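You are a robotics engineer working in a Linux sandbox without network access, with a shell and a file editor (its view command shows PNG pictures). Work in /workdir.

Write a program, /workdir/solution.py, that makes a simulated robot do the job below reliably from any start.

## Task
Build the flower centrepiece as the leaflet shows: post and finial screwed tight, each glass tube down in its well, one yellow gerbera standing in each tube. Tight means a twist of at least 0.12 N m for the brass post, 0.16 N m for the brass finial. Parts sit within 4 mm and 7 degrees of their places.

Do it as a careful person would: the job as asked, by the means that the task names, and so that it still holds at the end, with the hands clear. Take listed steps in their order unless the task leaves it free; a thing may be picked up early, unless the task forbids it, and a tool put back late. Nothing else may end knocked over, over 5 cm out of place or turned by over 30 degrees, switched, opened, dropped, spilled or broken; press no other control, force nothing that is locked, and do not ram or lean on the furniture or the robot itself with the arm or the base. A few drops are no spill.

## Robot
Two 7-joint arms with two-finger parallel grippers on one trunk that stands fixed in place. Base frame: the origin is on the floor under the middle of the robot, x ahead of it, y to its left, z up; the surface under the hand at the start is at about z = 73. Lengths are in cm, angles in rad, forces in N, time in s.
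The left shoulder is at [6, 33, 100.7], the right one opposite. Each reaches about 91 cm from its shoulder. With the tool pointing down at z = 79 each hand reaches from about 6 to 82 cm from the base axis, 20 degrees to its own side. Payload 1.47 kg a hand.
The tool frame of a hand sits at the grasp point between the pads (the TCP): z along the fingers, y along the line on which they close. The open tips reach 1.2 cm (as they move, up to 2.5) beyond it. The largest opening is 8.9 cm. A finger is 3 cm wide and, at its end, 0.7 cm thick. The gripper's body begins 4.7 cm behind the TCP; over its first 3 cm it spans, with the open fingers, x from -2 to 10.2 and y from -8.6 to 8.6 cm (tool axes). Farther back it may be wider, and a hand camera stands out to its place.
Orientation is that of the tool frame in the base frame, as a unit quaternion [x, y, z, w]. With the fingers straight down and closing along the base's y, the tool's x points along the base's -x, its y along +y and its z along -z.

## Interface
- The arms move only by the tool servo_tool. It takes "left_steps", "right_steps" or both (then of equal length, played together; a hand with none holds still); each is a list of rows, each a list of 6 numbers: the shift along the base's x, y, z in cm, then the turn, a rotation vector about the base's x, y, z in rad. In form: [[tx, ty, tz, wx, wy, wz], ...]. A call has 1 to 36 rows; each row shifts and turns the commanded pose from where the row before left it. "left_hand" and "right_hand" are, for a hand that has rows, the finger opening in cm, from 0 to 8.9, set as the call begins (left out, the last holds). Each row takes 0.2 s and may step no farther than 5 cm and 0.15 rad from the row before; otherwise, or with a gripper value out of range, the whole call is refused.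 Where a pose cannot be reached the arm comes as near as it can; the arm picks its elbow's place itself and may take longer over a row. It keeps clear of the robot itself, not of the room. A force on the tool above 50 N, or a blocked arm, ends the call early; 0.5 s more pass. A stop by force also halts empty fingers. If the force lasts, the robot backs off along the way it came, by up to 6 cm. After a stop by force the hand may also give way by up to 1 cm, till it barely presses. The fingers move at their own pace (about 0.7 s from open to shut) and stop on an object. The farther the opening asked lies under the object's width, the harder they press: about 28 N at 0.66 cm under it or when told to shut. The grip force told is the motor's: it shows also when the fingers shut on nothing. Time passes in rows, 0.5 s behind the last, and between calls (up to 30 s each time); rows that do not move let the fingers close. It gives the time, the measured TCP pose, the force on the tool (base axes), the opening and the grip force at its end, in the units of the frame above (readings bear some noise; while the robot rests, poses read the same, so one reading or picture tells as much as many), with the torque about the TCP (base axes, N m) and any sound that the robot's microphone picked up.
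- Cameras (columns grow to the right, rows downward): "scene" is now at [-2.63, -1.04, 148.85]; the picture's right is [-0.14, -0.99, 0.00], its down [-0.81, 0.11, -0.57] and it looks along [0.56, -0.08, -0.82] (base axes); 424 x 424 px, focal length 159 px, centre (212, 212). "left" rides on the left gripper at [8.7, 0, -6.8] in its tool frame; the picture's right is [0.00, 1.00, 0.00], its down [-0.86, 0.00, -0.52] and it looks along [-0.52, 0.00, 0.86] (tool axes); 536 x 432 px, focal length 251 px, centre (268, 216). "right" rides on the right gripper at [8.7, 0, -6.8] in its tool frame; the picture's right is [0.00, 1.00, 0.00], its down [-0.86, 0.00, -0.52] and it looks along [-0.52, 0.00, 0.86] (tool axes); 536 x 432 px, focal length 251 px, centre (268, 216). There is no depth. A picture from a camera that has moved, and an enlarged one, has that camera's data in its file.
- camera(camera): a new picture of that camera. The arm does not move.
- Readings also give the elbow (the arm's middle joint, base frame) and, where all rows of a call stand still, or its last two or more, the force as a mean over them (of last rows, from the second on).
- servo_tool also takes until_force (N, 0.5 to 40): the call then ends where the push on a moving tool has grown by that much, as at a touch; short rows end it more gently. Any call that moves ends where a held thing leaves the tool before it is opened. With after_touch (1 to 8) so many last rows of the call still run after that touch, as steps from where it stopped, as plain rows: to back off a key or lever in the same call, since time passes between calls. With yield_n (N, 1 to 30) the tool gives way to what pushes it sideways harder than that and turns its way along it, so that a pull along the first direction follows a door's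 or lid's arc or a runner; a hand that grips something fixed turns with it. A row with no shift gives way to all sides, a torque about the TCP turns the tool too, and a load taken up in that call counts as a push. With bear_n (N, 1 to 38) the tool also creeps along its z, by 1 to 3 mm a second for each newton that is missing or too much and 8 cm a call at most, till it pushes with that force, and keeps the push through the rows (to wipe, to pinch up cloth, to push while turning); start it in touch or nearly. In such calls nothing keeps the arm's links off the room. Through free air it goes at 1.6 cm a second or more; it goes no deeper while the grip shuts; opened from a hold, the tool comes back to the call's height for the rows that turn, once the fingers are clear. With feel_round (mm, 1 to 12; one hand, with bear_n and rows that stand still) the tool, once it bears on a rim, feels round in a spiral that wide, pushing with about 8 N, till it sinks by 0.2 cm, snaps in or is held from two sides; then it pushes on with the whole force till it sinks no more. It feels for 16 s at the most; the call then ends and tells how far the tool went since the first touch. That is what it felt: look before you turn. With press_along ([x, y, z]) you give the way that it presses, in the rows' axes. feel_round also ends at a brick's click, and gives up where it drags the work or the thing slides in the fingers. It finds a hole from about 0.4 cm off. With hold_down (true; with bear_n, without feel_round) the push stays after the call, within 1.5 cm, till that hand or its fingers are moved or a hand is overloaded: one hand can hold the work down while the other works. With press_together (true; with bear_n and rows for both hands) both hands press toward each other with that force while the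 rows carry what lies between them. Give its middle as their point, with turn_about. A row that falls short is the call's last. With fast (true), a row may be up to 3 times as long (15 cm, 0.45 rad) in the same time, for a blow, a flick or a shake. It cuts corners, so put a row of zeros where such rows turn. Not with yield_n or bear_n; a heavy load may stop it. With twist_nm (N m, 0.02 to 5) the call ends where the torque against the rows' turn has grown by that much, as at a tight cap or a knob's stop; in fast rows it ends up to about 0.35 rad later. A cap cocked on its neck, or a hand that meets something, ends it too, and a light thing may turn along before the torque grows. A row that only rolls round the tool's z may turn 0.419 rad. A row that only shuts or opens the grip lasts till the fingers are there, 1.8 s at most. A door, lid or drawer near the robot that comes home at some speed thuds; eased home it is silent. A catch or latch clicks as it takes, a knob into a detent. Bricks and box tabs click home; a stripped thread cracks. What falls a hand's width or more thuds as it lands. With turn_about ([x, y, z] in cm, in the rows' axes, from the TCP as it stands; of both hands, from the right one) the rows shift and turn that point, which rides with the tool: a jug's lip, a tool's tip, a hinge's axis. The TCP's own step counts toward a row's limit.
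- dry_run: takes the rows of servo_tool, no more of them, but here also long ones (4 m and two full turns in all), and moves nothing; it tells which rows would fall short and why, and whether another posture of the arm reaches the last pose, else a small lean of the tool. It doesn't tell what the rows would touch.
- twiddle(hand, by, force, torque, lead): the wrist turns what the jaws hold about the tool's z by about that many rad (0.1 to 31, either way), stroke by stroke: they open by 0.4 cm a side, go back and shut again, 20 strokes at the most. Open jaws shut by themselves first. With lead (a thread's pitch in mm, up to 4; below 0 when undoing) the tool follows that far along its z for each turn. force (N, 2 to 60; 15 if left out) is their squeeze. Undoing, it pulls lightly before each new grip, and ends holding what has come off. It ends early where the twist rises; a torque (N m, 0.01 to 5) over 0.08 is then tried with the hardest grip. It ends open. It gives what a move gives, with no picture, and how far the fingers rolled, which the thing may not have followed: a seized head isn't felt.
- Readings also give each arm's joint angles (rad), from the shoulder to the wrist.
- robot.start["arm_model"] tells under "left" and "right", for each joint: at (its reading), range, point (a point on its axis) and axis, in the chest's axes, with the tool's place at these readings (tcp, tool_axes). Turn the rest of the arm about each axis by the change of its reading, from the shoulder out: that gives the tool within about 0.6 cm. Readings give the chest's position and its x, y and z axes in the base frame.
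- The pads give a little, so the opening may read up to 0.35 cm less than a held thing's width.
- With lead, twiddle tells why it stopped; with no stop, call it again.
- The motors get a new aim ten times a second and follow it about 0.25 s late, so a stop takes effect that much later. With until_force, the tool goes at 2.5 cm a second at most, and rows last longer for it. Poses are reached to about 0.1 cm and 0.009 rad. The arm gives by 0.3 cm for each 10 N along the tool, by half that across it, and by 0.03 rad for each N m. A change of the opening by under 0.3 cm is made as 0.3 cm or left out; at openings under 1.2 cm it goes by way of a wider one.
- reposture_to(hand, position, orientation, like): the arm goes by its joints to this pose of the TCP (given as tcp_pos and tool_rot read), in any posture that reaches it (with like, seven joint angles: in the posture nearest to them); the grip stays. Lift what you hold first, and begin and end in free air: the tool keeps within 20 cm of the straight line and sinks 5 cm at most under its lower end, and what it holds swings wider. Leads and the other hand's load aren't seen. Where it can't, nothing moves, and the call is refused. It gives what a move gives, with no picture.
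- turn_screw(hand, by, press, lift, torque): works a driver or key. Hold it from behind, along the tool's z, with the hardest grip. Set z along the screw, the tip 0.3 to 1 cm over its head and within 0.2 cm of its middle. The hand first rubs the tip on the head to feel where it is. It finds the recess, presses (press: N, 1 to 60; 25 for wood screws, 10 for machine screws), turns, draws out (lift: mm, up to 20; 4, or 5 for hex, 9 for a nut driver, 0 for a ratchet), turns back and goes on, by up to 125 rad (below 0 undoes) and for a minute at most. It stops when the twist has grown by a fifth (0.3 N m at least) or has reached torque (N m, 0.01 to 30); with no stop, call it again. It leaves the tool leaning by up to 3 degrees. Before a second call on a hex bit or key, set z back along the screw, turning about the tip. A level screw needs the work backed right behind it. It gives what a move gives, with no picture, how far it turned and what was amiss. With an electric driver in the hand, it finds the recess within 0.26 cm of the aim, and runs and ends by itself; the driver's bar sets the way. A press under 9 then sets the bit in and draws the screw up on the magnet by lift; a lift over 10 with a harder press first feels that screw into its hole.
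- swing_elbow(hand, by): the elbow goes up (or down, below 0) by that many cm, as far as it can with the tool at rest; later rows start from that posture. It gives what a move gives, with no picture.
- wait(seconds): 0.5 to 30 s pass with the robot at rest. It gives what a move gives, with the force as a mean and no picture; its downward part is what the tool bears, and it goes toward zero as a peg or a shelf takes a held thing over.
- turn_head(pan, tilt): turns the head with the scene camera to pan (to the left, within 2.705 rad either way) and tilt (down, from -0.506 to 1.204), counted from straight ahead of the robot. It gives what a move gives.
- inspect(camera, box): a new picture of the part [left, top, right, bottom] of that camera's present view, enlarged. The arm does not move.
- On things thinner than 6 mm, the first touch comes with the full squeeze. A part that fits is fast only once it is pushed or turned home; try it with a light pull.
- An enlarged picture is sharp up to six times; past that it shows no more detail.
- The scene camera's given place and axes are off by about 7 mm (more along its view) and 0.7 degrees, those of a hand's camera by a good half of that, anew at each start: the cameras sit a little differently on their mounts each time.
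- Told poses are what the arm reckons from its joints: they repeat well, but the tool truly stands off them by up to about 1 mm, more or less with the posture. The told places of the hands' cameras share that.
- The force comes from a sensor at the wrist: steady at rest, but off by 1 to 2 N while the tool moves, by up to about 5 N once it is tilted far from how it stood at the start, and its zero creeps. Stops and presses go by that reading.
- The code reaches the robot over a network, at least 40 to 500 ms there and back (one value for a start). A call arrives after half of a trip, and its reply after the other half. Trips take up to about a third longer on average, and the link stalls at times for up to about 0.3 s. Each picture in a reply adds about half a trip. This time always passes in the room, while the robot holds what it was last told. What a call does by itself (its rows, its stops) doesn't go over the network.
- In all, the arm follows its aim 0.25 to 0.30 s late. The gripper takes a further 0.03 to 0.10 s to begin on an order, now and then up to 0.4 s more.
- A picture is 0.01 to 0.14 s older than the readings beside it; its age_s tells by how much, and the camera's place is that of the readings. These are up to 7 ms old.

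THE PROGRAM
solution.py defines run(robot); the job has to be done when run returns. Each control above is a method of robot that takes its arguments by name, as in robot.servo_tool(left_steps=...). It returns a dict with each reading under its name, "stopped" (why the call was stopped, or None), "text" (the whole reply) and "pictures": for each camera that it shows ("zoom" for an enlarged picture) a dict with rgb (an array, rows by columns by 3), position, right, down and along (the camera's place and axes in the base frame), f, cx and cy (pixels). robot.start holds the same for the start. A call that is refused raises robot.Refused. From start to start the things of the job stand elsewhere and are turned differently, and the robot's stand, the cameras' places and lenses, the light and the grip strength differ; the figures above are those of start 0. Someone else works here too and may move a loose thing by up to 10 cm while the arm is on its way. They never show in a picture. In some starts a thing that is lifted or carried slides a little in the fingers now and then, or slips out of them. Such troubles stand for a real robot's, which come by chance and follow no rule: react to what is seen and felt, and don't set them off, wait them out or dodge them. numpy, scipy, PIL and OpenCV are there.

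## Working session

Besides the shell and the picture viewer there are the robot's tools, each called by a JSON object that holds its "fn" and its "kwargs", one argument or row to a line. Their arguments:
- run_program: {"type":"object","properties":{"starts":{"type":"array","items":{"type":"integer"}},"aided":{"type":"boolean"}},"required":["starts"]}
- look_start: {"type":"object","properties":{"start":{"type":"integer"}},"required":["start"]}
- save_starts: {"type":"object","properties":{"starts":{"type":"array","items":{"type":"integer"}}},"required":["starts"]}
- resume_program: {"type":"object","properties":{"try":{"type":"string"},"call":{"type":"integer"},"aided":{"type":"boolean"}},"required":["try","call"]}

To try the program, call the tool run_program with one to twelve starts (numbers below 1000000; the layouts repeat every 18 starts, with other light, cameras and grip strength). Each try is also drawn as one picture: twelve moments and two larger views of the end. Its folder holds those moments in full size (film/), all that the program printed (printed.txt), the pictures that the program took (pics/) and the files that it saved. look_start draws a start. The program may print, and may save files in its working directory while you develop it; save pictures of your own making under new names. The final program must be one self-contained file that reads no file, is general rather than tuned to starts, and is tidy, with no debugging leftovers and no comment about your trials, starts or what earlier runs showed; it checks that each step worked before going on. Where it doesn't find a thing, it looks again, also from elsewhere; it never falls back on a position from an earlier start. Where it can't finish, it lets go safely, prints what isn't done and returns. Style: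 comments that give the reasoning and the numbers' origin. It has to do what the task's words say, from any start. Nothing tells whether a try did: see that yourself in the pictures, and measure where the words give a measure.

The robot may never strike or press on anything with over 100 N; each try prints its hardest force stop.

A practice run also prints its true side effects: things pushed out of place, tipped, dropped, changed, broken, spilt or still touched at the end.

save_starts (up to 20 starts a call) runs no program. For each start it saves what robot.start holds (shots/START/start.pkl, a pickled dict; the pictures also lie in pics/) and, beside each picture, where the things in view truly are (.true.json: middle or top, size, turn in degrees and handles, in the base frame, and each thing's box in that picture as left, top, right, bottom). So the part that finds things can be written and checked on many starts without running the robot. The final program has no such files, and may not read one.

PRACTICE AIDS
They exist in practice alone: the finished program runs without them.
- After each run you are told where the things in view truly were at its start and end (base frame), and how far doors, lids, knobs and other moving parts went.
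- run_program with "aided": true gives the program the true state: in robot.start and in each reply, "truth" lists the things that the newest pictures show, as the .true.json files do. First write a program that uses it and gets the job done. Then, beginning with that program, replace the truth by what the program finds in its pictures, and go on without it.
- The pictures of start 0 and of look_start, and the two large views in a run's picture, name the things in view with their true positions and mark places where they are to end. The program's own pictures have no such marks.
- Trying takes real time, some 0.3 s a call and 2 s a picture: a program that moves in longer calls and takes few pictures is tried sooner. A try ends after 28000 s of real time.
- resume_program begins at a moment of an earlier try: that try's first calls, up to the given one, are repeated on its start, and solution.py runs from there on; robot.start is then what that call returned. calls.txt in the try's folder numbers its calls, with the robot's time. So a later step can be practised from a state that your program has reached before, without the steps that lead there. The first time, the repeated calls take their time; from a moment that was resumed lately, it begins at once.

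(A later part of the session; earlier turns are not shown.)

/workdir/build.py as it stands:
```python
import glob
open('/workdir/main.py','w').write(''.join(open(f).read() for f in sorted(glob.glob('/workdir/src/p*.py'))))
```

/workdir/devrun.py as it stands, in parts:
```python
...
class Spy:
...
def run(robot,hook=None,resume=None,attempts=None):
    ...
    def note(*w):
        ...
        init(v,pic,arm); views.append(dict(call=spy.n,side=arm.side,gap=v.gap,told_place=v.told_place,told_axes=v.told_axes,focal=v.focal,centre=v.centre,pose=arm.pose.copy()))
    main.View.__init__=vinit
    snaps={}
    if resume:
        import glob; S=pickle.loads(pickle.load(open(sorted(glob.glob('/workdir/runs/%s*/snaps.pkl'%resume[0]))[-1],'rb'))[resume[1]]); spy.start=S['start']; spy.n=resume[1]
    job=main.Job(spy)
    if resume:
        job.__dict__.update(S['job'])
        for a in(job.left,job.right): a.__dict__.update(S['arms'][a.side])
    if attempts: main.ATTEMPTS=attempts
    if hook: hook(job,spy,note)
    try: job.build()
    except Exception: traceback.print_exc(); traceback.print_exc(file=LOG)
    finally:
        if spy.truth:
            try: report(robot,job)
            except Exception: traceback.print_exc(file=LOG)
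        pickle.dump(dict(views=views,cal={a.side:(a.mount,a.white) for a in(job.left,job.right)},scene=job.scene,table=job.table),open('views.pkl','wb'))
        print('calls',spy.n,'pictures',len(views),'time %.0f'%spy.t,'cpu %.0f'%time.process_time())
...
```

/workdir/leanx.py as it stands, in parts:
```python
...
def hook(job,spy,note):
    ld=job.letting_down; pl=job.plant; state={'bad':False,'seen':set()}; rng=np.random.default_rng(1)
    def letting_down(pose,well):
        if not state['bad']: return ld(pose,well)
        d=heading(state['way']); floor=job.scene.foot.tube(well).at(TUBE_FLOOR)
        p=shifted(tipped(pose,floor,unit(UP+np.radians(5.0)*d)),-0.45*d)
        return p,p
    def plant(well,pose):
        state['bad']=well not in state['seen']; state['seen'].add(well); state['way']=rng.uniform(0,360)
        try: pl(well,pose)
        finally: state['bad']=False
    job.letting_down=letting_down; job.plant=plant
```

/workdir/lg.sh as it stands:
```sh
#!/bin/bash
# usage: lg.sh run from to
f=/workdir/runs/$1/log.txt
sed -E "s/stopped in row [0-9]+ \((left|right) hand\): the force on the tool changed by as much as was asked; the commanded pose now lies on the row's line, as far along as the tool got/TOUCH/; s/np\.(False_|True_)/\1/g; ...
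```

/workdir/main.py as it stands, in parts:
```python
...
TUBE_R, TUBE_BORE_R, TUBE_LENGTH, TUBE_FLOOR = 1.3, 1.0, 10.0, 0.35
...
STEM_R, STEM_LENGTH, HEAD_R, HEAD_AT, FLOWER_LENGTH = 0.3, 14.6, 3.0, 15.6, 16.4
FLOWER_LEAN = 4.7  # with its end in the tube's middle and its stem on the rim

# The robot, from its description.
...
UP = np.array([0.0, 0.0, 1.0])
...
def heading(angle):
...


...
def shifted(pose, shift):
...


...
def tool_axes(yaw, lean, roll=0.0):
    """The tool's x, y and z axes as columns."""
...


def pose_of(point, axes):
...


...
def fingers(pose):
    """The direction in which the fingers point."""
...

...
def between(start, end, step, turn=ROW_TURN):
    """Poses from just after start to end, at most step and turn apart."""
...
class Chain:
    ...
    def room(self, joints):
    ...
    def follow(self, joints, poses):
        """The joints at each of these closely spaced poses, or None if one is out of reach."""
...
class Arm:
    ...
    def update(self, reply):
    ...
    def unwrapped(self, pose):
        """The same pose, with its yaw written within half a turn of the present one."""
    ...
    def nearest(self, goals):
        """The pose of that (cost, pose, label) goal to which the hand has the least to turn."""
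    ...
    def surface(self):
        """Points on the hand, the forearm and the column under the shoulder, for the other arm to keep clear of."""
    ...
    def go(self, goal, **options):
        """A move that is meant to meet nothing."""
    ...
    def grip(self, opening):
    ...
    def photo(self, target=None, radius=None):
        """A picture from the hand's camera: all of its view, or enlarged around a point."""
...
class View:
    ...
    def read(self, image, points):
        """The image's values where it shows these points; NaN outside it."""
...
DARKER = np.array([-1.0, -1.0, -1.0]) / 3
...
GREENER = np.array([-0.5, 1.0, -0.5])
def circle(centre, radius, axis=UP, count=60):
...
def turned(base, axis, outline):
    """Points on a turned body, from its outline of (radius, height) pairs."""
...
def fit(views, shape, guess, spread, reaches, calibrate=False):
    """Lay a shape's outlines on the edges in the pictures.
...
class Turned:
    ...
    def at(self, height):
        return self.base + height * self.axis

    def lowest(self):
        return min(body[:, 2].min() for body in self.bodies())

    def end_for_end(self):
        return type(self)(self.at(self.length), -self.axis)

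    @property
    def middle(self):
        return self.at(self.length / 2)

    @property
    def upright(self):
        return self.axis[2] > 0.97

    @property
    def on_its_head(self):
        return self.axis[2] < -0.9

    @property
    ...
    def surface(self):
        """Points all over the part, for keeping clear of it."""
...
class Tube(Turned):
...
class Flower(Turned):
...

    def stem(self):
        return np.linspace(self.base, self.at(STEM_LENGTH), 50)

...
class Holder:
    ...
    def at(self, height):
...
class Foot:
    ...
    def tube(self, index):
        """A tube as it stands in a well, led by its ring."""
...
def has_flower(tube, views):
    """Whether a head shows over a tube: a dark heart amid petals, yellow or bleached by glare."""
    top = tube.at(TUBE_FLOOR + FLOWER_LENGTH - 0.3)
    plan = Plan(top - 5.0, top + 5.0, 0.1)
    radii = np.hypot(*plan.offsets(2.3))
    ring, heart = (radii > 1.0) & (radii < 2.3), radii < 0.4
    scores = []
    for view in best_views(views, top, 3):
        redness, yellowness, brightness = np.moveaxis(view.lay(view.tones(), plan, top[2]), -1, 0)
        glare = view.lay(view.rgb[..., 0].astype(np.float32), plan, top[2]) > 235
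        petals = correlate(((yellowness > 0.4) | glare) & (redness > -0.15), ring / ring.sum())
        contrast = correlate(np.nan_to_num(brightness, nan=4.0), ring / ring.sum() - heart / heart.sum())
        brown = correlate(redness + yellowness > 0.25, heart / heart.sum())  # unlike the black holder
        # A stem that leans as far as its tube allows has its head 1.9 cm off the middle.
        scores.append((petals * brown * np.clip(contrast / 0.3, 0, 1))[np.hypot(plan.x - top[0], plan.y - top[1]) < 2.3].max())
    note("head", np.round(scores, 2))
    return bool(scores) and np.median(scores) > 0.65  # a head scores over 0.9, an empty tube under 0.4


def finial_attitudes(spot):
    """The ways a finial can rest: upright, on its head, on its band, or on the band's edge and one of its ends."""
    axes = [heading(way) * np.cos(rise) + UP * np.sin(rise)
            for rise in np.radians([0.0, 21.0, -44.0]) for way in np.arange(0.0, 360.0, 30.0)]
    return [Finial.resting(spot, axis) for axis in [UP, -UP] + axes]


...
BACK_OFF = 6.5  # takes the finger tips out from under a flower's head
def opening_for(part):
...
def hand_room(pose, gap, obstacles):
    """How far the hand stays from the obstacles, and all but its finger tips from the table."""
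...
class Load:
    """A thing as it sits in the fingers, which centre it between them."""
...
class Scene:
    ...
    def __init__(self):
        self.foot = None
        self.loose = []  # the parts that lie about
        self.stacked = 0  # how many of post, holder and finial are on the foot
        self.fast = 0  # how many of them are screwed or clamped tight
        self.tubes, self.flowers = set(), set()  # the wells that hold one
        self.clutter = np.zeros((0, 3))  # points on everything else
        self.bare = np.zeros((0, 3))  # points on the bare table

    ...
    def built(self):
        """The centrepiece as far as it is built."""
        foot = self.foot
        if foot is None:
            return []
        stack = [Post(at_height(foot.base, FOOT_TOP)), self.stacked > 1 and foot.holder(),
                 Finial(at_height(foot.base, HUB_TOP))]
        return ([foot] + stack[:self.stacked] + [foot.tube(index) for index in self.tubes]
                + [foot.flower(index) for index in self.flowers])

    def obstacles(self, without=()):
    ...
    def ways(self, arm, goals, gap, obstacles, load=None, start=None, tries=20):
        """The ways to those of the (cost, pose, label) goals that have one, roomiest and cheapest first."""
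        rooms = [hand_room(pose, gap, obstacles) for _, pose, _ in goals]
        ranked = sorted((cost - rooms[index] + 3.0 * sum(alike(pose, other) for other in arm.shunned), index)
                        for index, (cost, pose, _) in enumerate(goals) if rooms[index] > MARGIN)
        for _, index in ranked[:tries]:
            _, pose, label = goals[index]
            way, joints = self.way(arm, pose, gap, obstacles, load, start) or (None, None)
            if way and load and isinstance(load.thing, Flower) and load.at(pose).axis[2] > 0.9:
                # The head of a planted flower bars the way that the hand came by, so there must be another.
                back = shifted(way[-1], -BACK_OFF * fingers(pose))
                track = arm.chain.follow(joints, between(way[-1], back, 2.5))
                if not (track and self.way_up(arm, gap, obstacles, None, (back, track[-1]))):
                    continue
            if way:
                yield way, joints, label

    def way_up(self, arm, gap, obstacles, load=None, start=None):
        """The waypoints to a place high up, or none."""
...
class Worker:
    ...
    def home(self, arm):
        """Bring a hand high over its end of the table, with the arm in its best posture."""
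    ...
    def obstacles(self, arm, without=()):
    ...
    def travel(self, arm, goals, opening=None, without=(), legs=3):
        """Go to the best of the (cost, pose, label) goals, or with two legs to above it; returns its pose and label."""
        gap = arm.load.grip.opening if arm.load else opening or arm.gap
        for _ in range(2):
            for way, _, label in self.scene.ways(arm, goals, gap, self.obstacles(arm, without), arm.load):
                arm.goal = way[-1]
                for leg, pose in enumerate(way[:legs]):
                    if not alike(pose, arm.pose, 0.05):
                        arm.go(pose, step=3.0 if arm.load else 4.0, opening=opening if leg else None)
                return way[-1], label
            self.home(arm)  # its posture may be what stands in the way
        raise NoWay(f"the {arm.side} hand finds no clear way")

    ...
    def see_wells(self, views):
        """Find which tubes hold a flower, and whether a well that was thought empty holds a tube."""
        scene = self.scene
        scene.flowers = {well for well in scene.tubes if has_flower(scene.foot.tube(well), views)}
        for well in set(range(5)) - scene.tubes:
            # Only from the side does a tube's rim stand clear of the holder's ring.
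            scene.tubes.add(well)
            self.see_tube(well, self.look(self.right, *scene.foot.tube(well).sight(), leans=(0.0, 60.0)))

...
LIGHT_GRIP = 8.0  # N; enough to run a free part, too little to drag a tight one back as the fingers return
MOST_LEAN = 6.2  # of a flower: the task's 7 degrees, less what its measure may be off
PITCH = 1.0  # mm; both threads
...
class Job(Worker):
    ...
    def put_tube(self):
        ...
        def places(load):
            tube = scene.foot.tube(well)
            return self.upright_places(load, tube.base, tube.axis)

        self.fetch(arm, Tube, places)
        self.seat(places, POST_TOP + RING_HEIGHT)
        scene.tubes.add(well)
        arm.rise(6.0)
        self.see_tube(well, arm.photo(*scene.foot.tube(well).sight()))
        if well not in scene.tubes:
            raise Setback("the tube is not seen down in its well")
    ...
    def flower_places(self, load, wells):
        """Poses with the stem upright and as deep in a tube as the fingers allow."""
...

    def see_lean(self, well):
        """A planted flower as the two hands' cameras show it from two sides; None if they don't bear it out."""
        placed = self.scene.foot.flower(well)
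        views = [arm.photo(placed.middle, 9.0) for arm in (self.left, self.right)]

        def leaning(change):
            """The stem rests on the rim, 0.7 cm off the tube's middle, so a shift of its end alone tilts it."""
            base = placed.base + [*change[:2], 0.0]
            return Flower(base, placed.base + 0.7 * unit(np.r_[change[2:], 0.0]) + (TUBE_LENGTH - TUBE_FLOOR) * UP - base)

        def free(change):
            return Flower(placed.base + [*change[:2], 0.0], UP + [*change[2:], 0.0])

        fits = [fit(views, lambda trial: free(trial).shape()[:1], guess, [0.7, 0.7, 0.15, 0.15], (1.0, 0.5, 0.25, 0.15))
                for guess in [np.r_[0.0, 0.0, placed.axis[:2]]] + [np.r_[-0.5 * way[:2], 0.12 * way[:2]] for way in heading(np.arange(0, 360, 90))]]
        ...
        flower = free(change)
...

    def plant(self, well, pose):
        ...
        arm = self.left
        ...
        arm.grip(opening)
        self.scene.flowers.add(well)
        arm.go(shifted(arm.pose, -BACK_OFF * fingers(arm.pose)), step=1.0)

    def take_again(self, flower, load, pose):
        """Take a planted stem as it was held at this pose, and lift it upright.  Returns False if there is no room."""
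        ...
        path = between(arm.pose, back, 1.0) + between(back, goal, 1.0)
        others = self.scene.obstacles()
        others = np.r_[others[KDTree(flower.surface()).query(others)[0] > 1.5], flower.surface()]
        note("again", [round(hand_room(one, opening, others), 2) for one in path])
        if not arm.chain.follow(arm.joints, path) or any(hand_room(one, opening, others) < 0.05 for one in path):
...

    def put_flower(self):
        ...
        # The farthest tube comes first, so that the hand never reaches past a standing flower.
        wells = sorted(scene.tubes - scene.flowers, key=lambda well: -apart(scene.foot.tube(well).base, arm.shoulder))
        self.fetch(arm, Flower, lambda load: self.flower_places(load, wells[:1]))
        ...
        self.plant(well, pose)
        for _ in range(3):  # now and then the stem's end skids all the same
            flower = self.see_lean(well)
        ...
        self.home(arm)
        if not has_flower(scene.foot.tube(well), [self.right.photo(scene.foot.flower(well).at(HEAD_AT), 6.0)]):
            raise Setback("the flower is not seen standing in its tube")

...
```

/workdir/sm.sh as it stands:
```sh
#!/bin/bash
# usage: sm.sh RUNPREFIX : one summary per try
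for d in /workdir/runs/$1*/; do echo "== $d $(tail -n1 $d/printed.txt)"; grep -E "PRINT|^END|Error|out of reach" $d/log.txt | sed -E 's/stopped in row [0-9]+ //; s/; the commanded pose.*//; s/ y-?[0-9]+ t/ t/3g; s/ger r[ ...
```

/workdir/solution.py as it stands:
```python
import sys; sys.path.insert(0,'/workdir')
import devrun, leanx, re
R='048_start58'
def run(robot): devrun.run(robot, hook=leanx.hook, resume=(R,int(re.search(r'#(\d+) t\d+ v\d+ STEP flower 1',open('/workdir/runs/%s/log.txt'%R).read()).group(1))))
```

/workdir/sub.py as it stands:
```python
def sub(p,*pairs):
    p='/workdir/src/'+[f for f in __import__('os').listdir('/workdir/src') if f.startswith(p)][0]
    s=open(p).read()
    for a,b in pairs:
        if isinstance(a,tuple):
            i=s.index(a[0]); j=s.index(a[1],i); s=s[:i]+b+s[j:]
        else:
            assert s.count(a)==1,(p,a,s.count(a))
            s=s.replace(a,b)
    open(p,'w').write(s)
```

```bash
cd /workdir; cat > e2.py <<'EOF'
from sub import sub
sub('p0',("FLOWER_LEAN = 4.7  # with its end in the tube's middle and its stem on the rim\n","HEART_R, HEART_AT = 0.65, 16.3\nFLOWER_LEAN = 4.2  # with its end in the tube's middle and its stem on the rim\n"))
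sub('p5',("    top = tube.at(TUBE_FLOOR + FLOWER_LENGTH - 0.3)\n","    top = tube.at(TUBE_FLOOR + HEART_AT - 0.2)\n"),
('''def finial_attitudes(''','''def leaning_flower(tube, views):
    """The flower in a tube, from its heart and the free part of its stem; None if the pictures do not bear it out."""
    for view in views:  # laying each picture onto the rim takes out the error in its hand's place
        shift, shares = fit([view], lambda trial: Tube(tube.base + [*trial, 0.0], tube.axis).shape(),
                            [0.0, 0.0], [0.2, 0.2], (0.4, 0.2, 0.12))
        if shares.mean() > 0.4:
            view.told_place = view.told_place - [*shift, 0.0]

    def standing(values):
        """Its end is somewhere on the tube's floor, and its stem rests on the rim toward some heading."""
        base = tube.at(TUBE_FLOOR) + [*values[:2], 0.0]
        return Flower(base, tube.at(TUBE_LENGTH) + (TUBE_BORE_R - STEM_R) * heading(values[2]) - base)

    def shape(values):
        flower = standing(values)
        return [(circle(flower.at(HEART_AT), HEART_R, flower.axis), DARKER),
                (turned(flower.base, flower.axis, ((STEM_R, 9.0), (STEM_R, 13.0))), GREENER)]

    fits = [fit(views, shape, [*(-0.3 * heading(way)[:2]), way], [0.7, 0.7, 60.0], (0.8, 0.4, 0.2, 0.12))
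            for way in np.arange(0.0, 360.0, 60.0)]
    values, shares = max(fits, key=lambda fitted: (fitted[1] @ [3.0, 1.0]).sum())
    note("lean", round(standing(values).lean, 1), values.round(2), standing(values).middle.round(2), shares.round(2).ravel())
    return standing(values) if shares[:, 0].max() > 0.6 else None


def finial_attitudes('''))
sub('p4',('''    def stem(self):''','''    @property
    def lean(self):
        return np.degrees(np.arccos(self.axis[2]))

    def stem(self):'''))
sub('p6',("        self.tubes, self.flowers = set(), set()  # the wells that hold one\n","        self.tubes = set()  # the wells that hold one\n        self.flowers = {}  # the planted ones, by their wells\n"),
('''[foot.tube(index) for index in self.tubes]
                + [foot.flower(index) for index in self.flowers])''','''[foot.tube(index) for index in self.tubes] + [*self.flowers.values()])'''),
("load.at(pose).axis[2] > 0.9:","load.at(pose).lean < 25.0:"))
sub('p7',('''        scene.flowers = {well for well in scene.tubes if has_flower(scene.foot.tube(well), views)}
''','''        scene.flowers = {well: scene.foot.flower(well) for well in scene.tubes if has_flower(scene.foot.tube(well), views)}
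'''))
sub('p8',(('    def see_lean(','    def plant('),''),
("        self.scene.flowers.add(well)\n","        self.scene.flowers[well] = self.scene.foot.flower(well)\n"),
("scene.tubes - scene.flowers","scene.tubes - set(scene.flowers)"),
('''        others = self.scene.obstacles()
        others = np.r_[others[KDTree(flower.surface()).query(others)[0] > 1.5], flower.surface()]
''','''        others = self.obstacles(arm)
'''),
(('''        for _ in range(3):  # now and then''','''        self.home(arm)
        if not has_flower'''),'''        tube = scene.foot.tube(well)
        for _ in range(3):  # now and then the stem's end skids all the same
            flower = leaning_flower(tube, [one.photo(tube.at(TUBE_LENGTH + 2.0), 7.0) for one in (arm, self.right)])
            if flower:
                scene.flowers[well] = flower
            if not flower or flower.lean < MOST_LEAN or not self.take_again(flower, load, pose):
                break
            self.plant(well, pose)
'''),
("has_flower(scene.foot.tube(well), [self.right.photo(scene.foot.flower(well).at(HEAD_AT), 6.0)])","has_flower(tube, [self.right.photo(scene.flowers[well].at(HEAD_AT), 6.0)])"),
("MOST_LEAN = 6.2","MOST_LEAN = 6.0"))
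s=open('/workdir/devrun.py').read()
s=s.replace("        for a in(job.left,job.right): a.__dict__.update(S['arms'][a.side])\n","        for a in(job.left,job.right): a.__dict__.update(S['arms'][a.side])\n        if isinstance(job.scene.flowers,set): job.scene.flowers={w:job.scene.foot.flower(w) for w in job.scene.flowers}\n")
open('/workdir/devrun.py','w').write(s)
EOF
python3 e2.py; python3 build.py; grep -n "flowers" src/*.py | grep -v "^src/p5" | cut -c1-170; sed -i 's/048_start58/048_start59/' solution.py; sed -i 's/default_rng(1)/default_rng(2)/' leanx.py
```

```text
src/p0_head.py:1:"""Build the flower centrepiece: post, holder, finial, five tubes, five flowers.
src/p6_scene.py:83:        self.flowers = {}  # the planted ones, by their wells
src/p6_scene.py:97:        return ([foot] + stack[:self.stacked] + [foot.tube(index) for index in self.tubes] + [*self.flowers.values()])
src/p6_scene.py:105:        return 2.0 + (WELL_BOTTOM + TUBE_FLOOR + FLOWER_LENGTH if self.flowers else HUB_TOP + FINIAL_HEIGHT)
src/p7_worker.py:144:        flowers = find_flowers(views, volume, scene.foot)
src/p7_worker.py:145:        brass = find_brass(views, volume, flowers, scene.foot)
src/p7_worker.py:157:        scene.loose = flowers + [thing for thing in parts[scene.stacked:] if thing]
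src/p7_worker.py:177:        if found:  # flowers may hide too much of it
src/p7_worker.py:184:        scene.flowers = {well: scene.foot.flower(well) for well in scene.tubes if has_flower(scene.foot.tube(well), views)}
src/p8_job.py:201:        """The two poses by which the hand lays an upright stem onto its tube's rim, away from the other flowers.
src/p8_job.py:261:        self.scene.flowers[well] = self.scene.foot.flower(well)
src/p8_job.py:289:        wells = sorted(scene.tubes - set(scene.flowers), key=lambda well: -apart(scene.foot.tube(well).base, arm.shoulder))
src/p8_job.py:302:                scene.flowers[well] = flower
src/p8_job.py:307:        if not has_flower(tube, [self.right.photo(scene.flowers[well].at(HEAD_AT), 6.0)]):
src/p8_job.py:341:        steps += [(len(scene.flowers) < count, f"flower {count}", self.put_flower) for count in range(1, 6)]
```

{"fn": "resume_program", "kwargs": {
  "try": "048_start59",
  "call": 549,
  "aided": true
}}

```text
start 59: the program ran to its end; ended at 1669 s after 276 calls; force stops 0; side effects: none; picture: runs/051_start59/film.png
truly, at the start (base frame, cm): marble foot middle [54.7, -6.8, 74.5], turned -95.0 degrees; five-ring tube holder middle [63.0, -36.9, 73.8], turned 80.0 degrees; glass flower tube middle [35.4, -39.5, 78.0], turned -115.0 degrees; glass flower tube middle [69.1, -12.6, 78.0], turned 140.0 degrees; glass flower tube middle [49.5, -30.8, 78.0], turned 22.0 degrees; glass flower tube middle [71.6, -19.1, 78.0], turned -109.0 degrees; glass flower tube middle [69.6, 1.9, 78.0], turned 82.0 degrees; yellow silk gerbera middle [44.1, 17.1, 75.9], turned -74.0 degrees; yellow silk gerbera middle [49.5, 23.1, 75.9], turned 106.0 degrees; yellow silk gerbera middle [55.1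, 17.1, 75.9], turned -74.0 degrees; yellow silk gerbera middle [60.5, 23.1, 75.9], turned 106.0 degrees; yellow silk gerbera middle [66.1, 17.2, 75.9], turned -74.0 degrees; brass post middle [41.2, -32.4, 74.1], turned -38.0 degrees; brass finial middle [43.4, -41.7, 74.4], turned 56.0 degrees; wooden tube stand middle [54.0, -22.8, 73.8], turned -90.0 degrees; wooden flower rest middle [55.1, 20.1, 74.6], turned -90.0 degrees
truly, at the end (base frame, cm): marble foot middle [54.7, -6.8, 74.5], turned -96.0 degrees; five-ring tube holder middle [55.2, -6.4, 81.1], turned 47.0 degrees; glass flower tube middle [60.1, -9.4, 79.0], turned -115.0 degrees; glass flower tube middle [58.7, -2.4, 79.0], turned 138.0 degrees; glass flower tube middle [54.0, -12.7, 79.0], turned 22.0 degrees; glass flower tube middle [48.8, -8.1, 79.0], turned -109.0 degrees; glass flower tube middle [51.8, -1.6, 79.0], turned 85.0 degrees; yellow silk gerbera middle [53.7, -13.2, 82.6], turned -49.0 degrees; yellow silk gerbera middle [48.4, -8.4, 82.6], turned -30.0 degrees; yellow silk gerbera middle [59.9, -9.0, 82.5], turned -79.0 degrees; yellow silk gerbera middle [52.0, -1.1, 82.6], turned -16.0 degrees; yellow silk gerbera middle [59.1, -2.1, 82.5], turned -63.0 degrees; brass finial middle [54.7, -6.8, 83.3], turned -31.0 degrees; crank knob middle [42.5, 42.0, 74.7], turned -90.0 degrees; spinner crank middle [42.5, 51.9, 74.4], turned -90.0 degrees; brake button middle [41.5, 61.0, 74.2], turned -90.0 degrees
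The centrepiece is built.
calls 823 pictures 44 time 1668 cpu 23
```

```bash
cd /workdir; W=200 ./lg.sh 051_start59 | grep -E "lean|again|PRINT|END|Error|grip flower|reach"; ./sm.sh 051
```

```text
#555 v2 grip flower [12.1 1.6 0. -9.38 0. 2.6 0. ] 
#584 v6 lean 8.3 [ 0.43 -0.57 102.93] [60.08 -8.8 82.46] [0.81 0.65 0.67 0.88] TRUE [60.0, -8.9, 82.5] yaw -76.0 tilt 8 z [74.0, 91.1]
#584 v6 again [(1.25), (0.7), (0.45), (0.36), (0.34), (0.0), (0.0), (0.0), (0.0)] 
#595 v9 grip flower [ 11.9 1.6 0. -18.14 12. 2.6 0. ] 
#624 v13 lean 8.3 [ 0.33 -0.66 109.25] [ 53.85 -12.28 82.46] [0.92 0.62 0.83 0.81] TRUE [53.8, -12.3, 82.5] yaw -47.0 tilt 8 z [73.9, 91.2]
#624 v13 again [(1.5), (1.37), (1.14), (1.14), (1.14), (0.85), (0.81), (0.66)] 
#638 v15 lean 4.4 [ 0.02 0.06 239.46] [ 53.69 -13.23 82.53] [0.88 0.67 0.85 0.56] TRUE [53.7, -13.2, 82.6] yaw -49.0 tilt 4 z [74.1, 91.0]
#649 v18 grip flower [ 11.9 1.6 0. -17.74 0. 2.6 0. ] 
#681 v22 lean 8.2 [-0.16 -0.71 47.2 ] [59.14 -2.05 82.47] [0.9 0.65 0.96 0.9 ] TRUE [59.1, -2.1, 82.5] yaw -63.0 tilt 8 z [73.9, 91.2]
#681 v22 again [(1.5), (1.5), (1.28), (1.02), (1.02), (1.02), (0.53), (0.44), (0.44)] 
#692 v25 grip flower [ 11.9 1.6 0. -17.78 0. 2.6 0. ] 
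#721 v29 lean 6.3 [ 0.32 0.22 191.29] [48.27 -8.02 82.5 ] [0.85 0.62 0.67 0.52] TRUE [48.3, -8.1, 82.6] yaw -30.0 tilt 6 z [74.0, 91.1]
#721 v29 again [(1.5), (1.35), (1.14), (1.14), (1.14), (0.83), (0.74), (0.67)] 
#736 v31 lean 4.2 [ 0.04 -0.05 227.98] [48.41 -8.39 82.53] [0.42 0.6 0.77 0.58] TRUE [48.4, -8.4, 82.6] yaw -30.0 tilt 5 z [74.1, 91.0]
#747 v34 grip flower [ 11.9 1.6 180. 17.82 0. 2.6 0. ] 
#779 v38 lean 7.3 [-0.59 0.47 25.97] [52.19 -1.22 82.48] [0.33 0.75 0.71 0. ] TRUE [52.0, -1.1, 82.6] yaw -29.0 tilt 6 z [74.1, 91.0]
#779 v38 again [(1.5), (1.5), (1.5), (1.26), (1.26), (1.26), (0.88), (0.8), (0.75)] 
#794 v40 lean 7.5 [ 0.48 -0.32 151.03] [51.32 -1.31 82.48] [0.13 0.5 0.77 0.58] TRUE [51.4, -1.3, 82.5] yaw -19.0 tilt 8 z [73.9, 91.1]
#794 v40 again [(1.5), (1.5), (1.5), (1.46), (1.43), (1.43), (1.43), (1.16), (0.78)] 
#809 v42 lean 4.9 [-0.16 0.2 16.05] [52.3 -1.36 82.52] [0.48 0.88 0.5 0.08] TRUE [52.0, -1.1, 82.6] yaw -16.0 tilt 3 z [74.2, 90.9]
#823 v44 PRINT The centrepiece is built. 
END fin r0.0 z83.3 y65 t0; pos r0.0 z78.9 y100 t0; hol r0.6 z81.1 y-1 t0; tub r6.0 z79.0 y-19 t0; tub r5.9 z79.0 y-126 t0; tub r5.9 z79.0 y118 t0; tub r6.0 z79.0 y-13 t0; tub r6.0 z79.0 y-179 t0; foo 
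== /workdir/runs/051_start59/ calls 823 pictures 44 time 1668 cpu 23
#823 t1668 v44 PRINT The centrepiece is built. 
END fin r0.0 z83.3 y65 t0; pos r0.0 z78.9 y100 t0; hol r0.6 z81.1 t0; T T T T T foo r0.0 z74.5 t0; g4; g5; g8; g3; g8;
```

```bash
cd /workdir; cat > e2.py <<'EOF'
from sub import sub
sub('p8',(('    def take_again(','    def put_flower'),'''    def take_again(self, well, grip):
        """Take a planted stem anew and lift it upright; returns the pose to plant it at, or None if there is no room."""
        arm, scene, opening = self.left, self.scene, 3.6  # wide enough for a stem anywhere on the rim
        obstacles, flower = self.obstacles(arm), scene.flowers.pop(well)
        for turn, tip, height in itertools.product((0.0, -15.0, 15.0), (0.0, -6.0, 6.0), (11.9, 11.6)):
            # The fingers close on the tube's middle and sweep the stem upright between them.
            axes = tool_axes(arm.pose[3] + turn, arm.pose[4] + tip)
            aside = (flower.at(height) - scene.foot.tube(well).at(height)) @ axes[:, 1]
            goal = arm.unwrapped(pose_of(flower.at(height) - axes @ [0.0, aside, grip.depth], axes))
            load, back = Load(flower, goal, grip), shifted(goal, -BACK_OFF * fingers(goal))
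            path = between(arm.pose, back, 1.0) + between(back, goal, 1.0)
            places = all(hand_room(pose, opening, obstacles) > 0.15 for pose in path) and self.flower_places(load, [well])
            if places:
                pose = min((arm.unwrapped(pose) for _, pose, _ in places), key=lambda pose: abs(pose[3] - goal[3]))
                track = arm.chain.follow(arm.joints, path + between(goal, pose, 1.0))
                if track and scene.can_part(arm, pose, track[-1], obstacles):
                    note("again", turn, tip, height, goal.round(1), pose.round(1))
                    arm.go(back, opening=opening)
                    arm.go(goal, step=1.0, until_force=4.0)
                    arm.grip(0.0)
                    arm.load = load
                    arm.go(shifted(pose, 0.4 * UP), step=0.3, until_force=8.0)
                    return pose
        scene.flowers[well] = flower
        return None

'''),
('''        load, pose = arm.load, arm.nearest(self.flower_places(arm.load, [well]))
''','''        grip, pose = arm.load.grip, arm.nearest(self.flower_places(arm.load, [well]))
'''),("1.5 - load.at(pose)","1.5 - arm.load.at(pose)"),
(('''            if flower:
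                scene.flowers[well]''','''            self.plant(well, pose)
        self.home'''),'''            if flower:
                scene.flowers[well] = flower
            pose = self.take_again(well, grip) if flower and flower.lean > MOST_LEAN else None
            if pose is None:
                break
'''))
sub('p6',(('''            if way and load and isinstance''','''    def way_up'''),'''            planting = way and load and isinstance(load.thing, Flower) and load.at(pose).lean < 25.0
            if way and (not planting or self.can_part(arm, way[-1], joints, obstacles)):
                yield way, joints, label

    def can_part(self, arm, pose, joints, obstacles):
        """Whether the hand gets away from a flower that it plants at this pose: the head bars the way it came by."""
        back = shifted(pose, -BACK_OFF * fingers(pose))
        track = arm.chain.follow(joints, between(pose, back, 2.5))
        return track and self.way_up(arm, opening_for(Flower), obstacles, None, (back, track[-1]))

'''))
EOF
python3 e2.py; python3 build.py
```

```text
(no output)
```

{"fn": "resume_program", "kwargs": {
  "try": "048_start59",
  "call": 549,
  "aided": true
}}

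```text
start 59: the program ran to its end; ended at 1651 s after 265 calls; force stops 0; side effects: none; picture: runs/052_start59/film.png
truly, at the start (base frame, cm): marble foot middle [54.7, -6.8, 74.5], turned -95.0 degrees; five-ring tube holder middle [63.0, -36.9, 73.8], turned 80.0 degrees; glass flower tube middle [35.4, -39.5, 78.0], turned -115.0 degrees; glass flower tube middle [69.1, -12.6, 78.0], turned 140.0 degrees; glass flower tube middle [49.5, -30.8, 78.0], turned 22.0 degrees; glass flower tube middle [71.6, -19.1, 78.0], turned -109.0 degrees; glass flower tube middle [69.6, 1.9, 78.0], turned 82.0 degrees; yellow silk gerbera middle [44.1, 17.1, 75.9], turned -74.0 degrees; yellow silk gerbera middle [49.5, 23.1, 75.9], turned 106.0 degrees; yellow silk gerbera middle [55.1, 17.1, 75.9], turned -74.0 degrees; yellow silk gerbera middle [60.5, 23.1, 75.9], turned 106.0 degrees; yellow silk gerbera middle [66.1, 17.2, 75.9], turned -74.0 degrees; brass post middle [41.2, -32.4, 74.1], turned -38.0 degrees; brass finial middle [43.4, -41.7, 74.4], turned 56.0 degrees; wooden tube stand middle [54.0, -22.8, 73.8], turned -90.0 degrees; wooden flower rest middle [55.1, 20.1, 74.6], turned -90.0 degrees
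truly, at the end (base frame, cm): marble foot middle [54.7, -6.8, 74.5], turned -96.0 degrees; five-ring tube holder middle [55.1, -6.4, 81.1], turned 47.0 degrees; glass flower tube middle [60.2, -9.4, 79.0], turned -115.0 degrees; glass flower tube middle [58.7, -2.4, 79.0], turned 138.0 degrees; glass flower tube middle [54.0, -12.7, 79.0], turned 22.0 degrees; glass flower tube middle [48.8, -8.1, 79.0], turned -109.0 degrees; glass flower tube middle [51.7, -1.6, 79.0], turned 82.0 degrees; yellow silk gerbera middle [53.7, -13.2, 82.6], turned -60.0 degrees; yellow silk gerbera middle [48.8, -7.5, 82.6], turned -35.0 degrees; yellow silk gerbera middle [60.7, -9.4, 82.6], turned -76.0 degrees; yellow silk gerbera middle [52.2, -1.4, 82.6], turned -45.0 degrees; yellow silk gerbera middle [58.8, -1.8, 82.6], turned -24.0 degrees; brass finial middle [54.7, -6.8, 83.3], turned -31.0 degrees; crank knob middle [42.5, 42.0, 74.7], turned -90.0 degrees; spinner crank middle [42.5, 51.9, 74.4], turned -90.0 degrees; brake button middle [41.5, 61.0, 74.2], turned -90.0 degrees
The centrepiece is built.
calls 812 pictures 42 time 1650 cpu 19
```

```bash
cd /workdir; W=200 ./lg.sh 052_start59 | grep -E "lean|again|PRINT|Error|grip flower|reach|feel home"; ./sm.sh 052
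```

```text
#555 v2 grip flower [12.1 1.6 0. -9.38 0. 2.6 0. ] 
#582 v6 lean 8.7 [ 0.2 -0.71 90.63] [60.18 -8.79 82.45] [0.94 0.81 0.85 0.88] TRUE [60.1, -8.9, 82.5] yaw -76.0 tilt 8 z [74.0, 91.1]
#582 v6 again 0.0 -6.0 11.9 [ 59.5 -6.8 86.4 -75. 79.8 -0. ] [ 59.7 -7.9 86.8 -75. 71.1 0. ] 
#597 v8 lean 4.5 [-0.04 -0.05 -8.91] [60.73 -9.37 82.52] [0.96 0.73 0.83 0.88] TRUE [60.7, -9.4, 82.6] yaw -76.0 tilt 5 z [74.1, 91.0]
#608 v11 grip flower [ 11.9 1.6 0. -18.14 0. 2.6 0. ] 
#640 v15 lean 8.4 [ -0.18 0.68 290.06] [ 54.17 -13.17 82.46] [0.96 0.85 1. 0.6 ] TRUE [54.1, -13.2, 82.5] yaw -61.0 tilt 8 z [73.9, 91.1]
#640 v15 again 0.0 -6.0 11.9 [ 53.8 -12.4 86.9 -60. 60.8 -0. ] [ 53.2 -11.4 86.8 -60. 69. 0. ] 
#657 v17 lean 3.8 [ 0.02 -0.06 239.19] [ 53.69 -13.24 82.53] [0.9 0.67 0.88 0.52] TRUE [53.7, -13.2, 82.6] yaw -60.0 tilt 4 z [74.1, 91.0]
#668 v20 grip flower [ 11.9 1.6 0. -17.74 0. 2.6 0. ] 
#700 v24 lean 8.5 [ 0.65 0.33 198.1 ] [58.33 -2.48 82.46] [0.9 0.54 0.77 0.79] TRUE [58.3, -2.6, 82.5] yaw -24.0 tilt 8 z [73.8, 91.2]
#700 v24 again 0.0 0.0 11.9 [ 56.7 -1.4 86.5 -24.9 75. -0. ] [ 57.4 -1.7 86.8 -25. 69.2 0. ] 
#717 v26 lean 3.4 [ 0.18 0.16 83.32] [58.88 -1.74 82.54] [0.94 0.54 0.9 0.88] TRUE [58.8, -1.8, 82.6] yaw -24.0 tilt 3 z [74.2, 91.0]
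#728 v29 grip flower [ 11.9 1.6 0. -17.78 0. 2.6 0. ] 
#756 v33 lean 4.6 [ 0.17 -0.11 91.55] [48.84 -7.35 82.52] [0.92 0.58 0.83 0.79] TRUE [48.8, -7.5, 82.6] yaw -35.0 tilt 5 z [74.1, 91.0]
#767 v36 grip flower [ 11.9 1.6 180. 17.82 0. 2.6 0. ] 
#799 v40 lean 4.6 [ 0.13 -0.52 -0.53] [52.4 -1.62 82.52] [0.1 0.83 0.92 0.21] TRUE [52.2, -1.4, 82.6] yaw -45.0 tilt 5 z [74.1, 91.1]
#812 v42 PRINT The centrepiece is built. 
== /workdir/runs/052_start59/ calls 812 pictures 42 time 1650 cpu 19
#812 t1650 v42 PRINT The centrepiece is built. 
END fin r0.0 z83.3 y65 t0; hol r0.6 z81.1 y-1 t0; T T T T T foo r0.0 z74.5 t0; g4; g5; g5; g5; g3;
```

```bash
cd /workdir; ls; wc -l src/*; cat build.py final.py devsol.py; cat sm.sh lg.sh
```

```text
__pycache__
build.py
c0.npy
cal
devlib.py
devrun.py
devsol.py
drops.py
dump.py
e1.py
e2.py
f1.txt
f2.txt
fake.py
final.py
kin.py
leanx.py
lg.sh
main.py
main_old.py
meas.py
mkscene.py
mont.py
off.py
pics
plantx.py
rect.py
runs
safe1.py
scenes
shots
showshots.py
sm.sh
solution.py
src
start0
sub.py
sv.py
t1.py
t10.py
t11.py
t12.py
t13.py
t14.py
t15.py
t16.py
t2.py
t20.py
t21.py
t22.py
t23.py
t24.py
t25.py
t26.py
t3.py
t4.py
t5.py
t6.py
t7.py
t8.py
t9.py
tq.py
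view
   165 src/p0_head.py
   220 src/p1_arm.py
   175 src/p2_view.py
    97 src/p3_fit.py
   236 src/p4_things.py
   307 src/p5_find.py
   287 src/p6_scene.py
   435 src/p7_worker.py
   379 src/p8_job.py
  2301 total
import glob
open('/workdir/main.py','w').write(''.join(open(f).read() for f in sorted(glob.glob('/workdir/src/p*.py'))))
"""Write the self-contained solution.py from the sources, without the development notes."""
import re,ast,os
os.system('python3 /workdir/build.py')
s=open('/workdir/main.py').read()
s=s.replace('def note(*words):\n    pass\n\n\n','')
s=''.join(l for l in s.splitlines(True) if not l.strip().startswith('note('))
assert 'note(' not in s
tree=ast.parse(s)
for f in ast.walk(tree):
    if isinstance(f,ast.FunctionDef):
        st={n.id for n in ast.walk(f) if isinstance(n,ast.Name) and isinstance(n.ctx,ast.Store)}|{a.arg for a in f.args.args}
        ld={n.id for n in ast.walk(f) if isinstance(n,ast.Name) and isinstance(n.ctx,ast.Load)}
        if st-ld-{'_','self'}: print('unused in',f.name,st-ld-{'_','self'})
names=[n.name for n in ast.walk(tree) if isinstance(n,(ast.FunctionDef,ast.ClassDef))]+[n.id for t in tree.body if isinstance(t,ast.Assign) for n in ast.walk(t) if isinstance(n,ast.Name) and isinstance(n.ctx,ast.Store)]
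print('unused names',[n for n in set(names) if len(re.findall(r'\b'+n+r'\b',s))<2 and n!='run'])
print('lines',s.count('\n'),'over 120:',sum(len(l)>120 for l in s.splitlines()))
open('/workdir/solution.py','w').write(s)
import sys; sys.path.insert(0,'/workdir')
import devrun
def run(robot): devrun.run(robot, attempts=4)
#!/bin/bash
# usage: sm.sh RUNPREFIX : one summary per try
for d in /workdir/runs/$1*/; do echo "== $d $(tail -n1 $d/printed.txt)"; grep -E "PRINT|^END|Error|out of reach" $d/log.txt | sed -E 's/stopped in row [0-9]+ //; s/; the commanded pose.*//; s/ y-?[0-9]+ t/ t/3g; s/ger r[0-9.]+ z82.[56] t/g/g; s/tub r(5.9|6.0|6.1) z79.0 t[01];/T/g' | cut -c1-${W:-220}; done
#!/bin/bash
# usage: lg.sh run from to
f=/workdir/runs/$1/log.txt
sed -E "s/stopped in row [0-9]+ \((left|right) hand\): the force on the tool changed by as much as was asked; the commanded pose now lies on the row's line, as far along as the tool got/TOUCH/; s/np\.(False_|True_)/\1/g; s/array//g; s/np.float64//g; s/^#([0-9]+) t[0-9]+ /#\1 /; s/ +/ /g" $f | grep -v -E "servo_tool: *(TOUCH)?$" | awk -v a=${2:-0} -v b=${3:-99999} '{n=$1; sub("#","",n); if(n+0>=a && n+0<=b) print}' | cut -c1-${W:-170}
```

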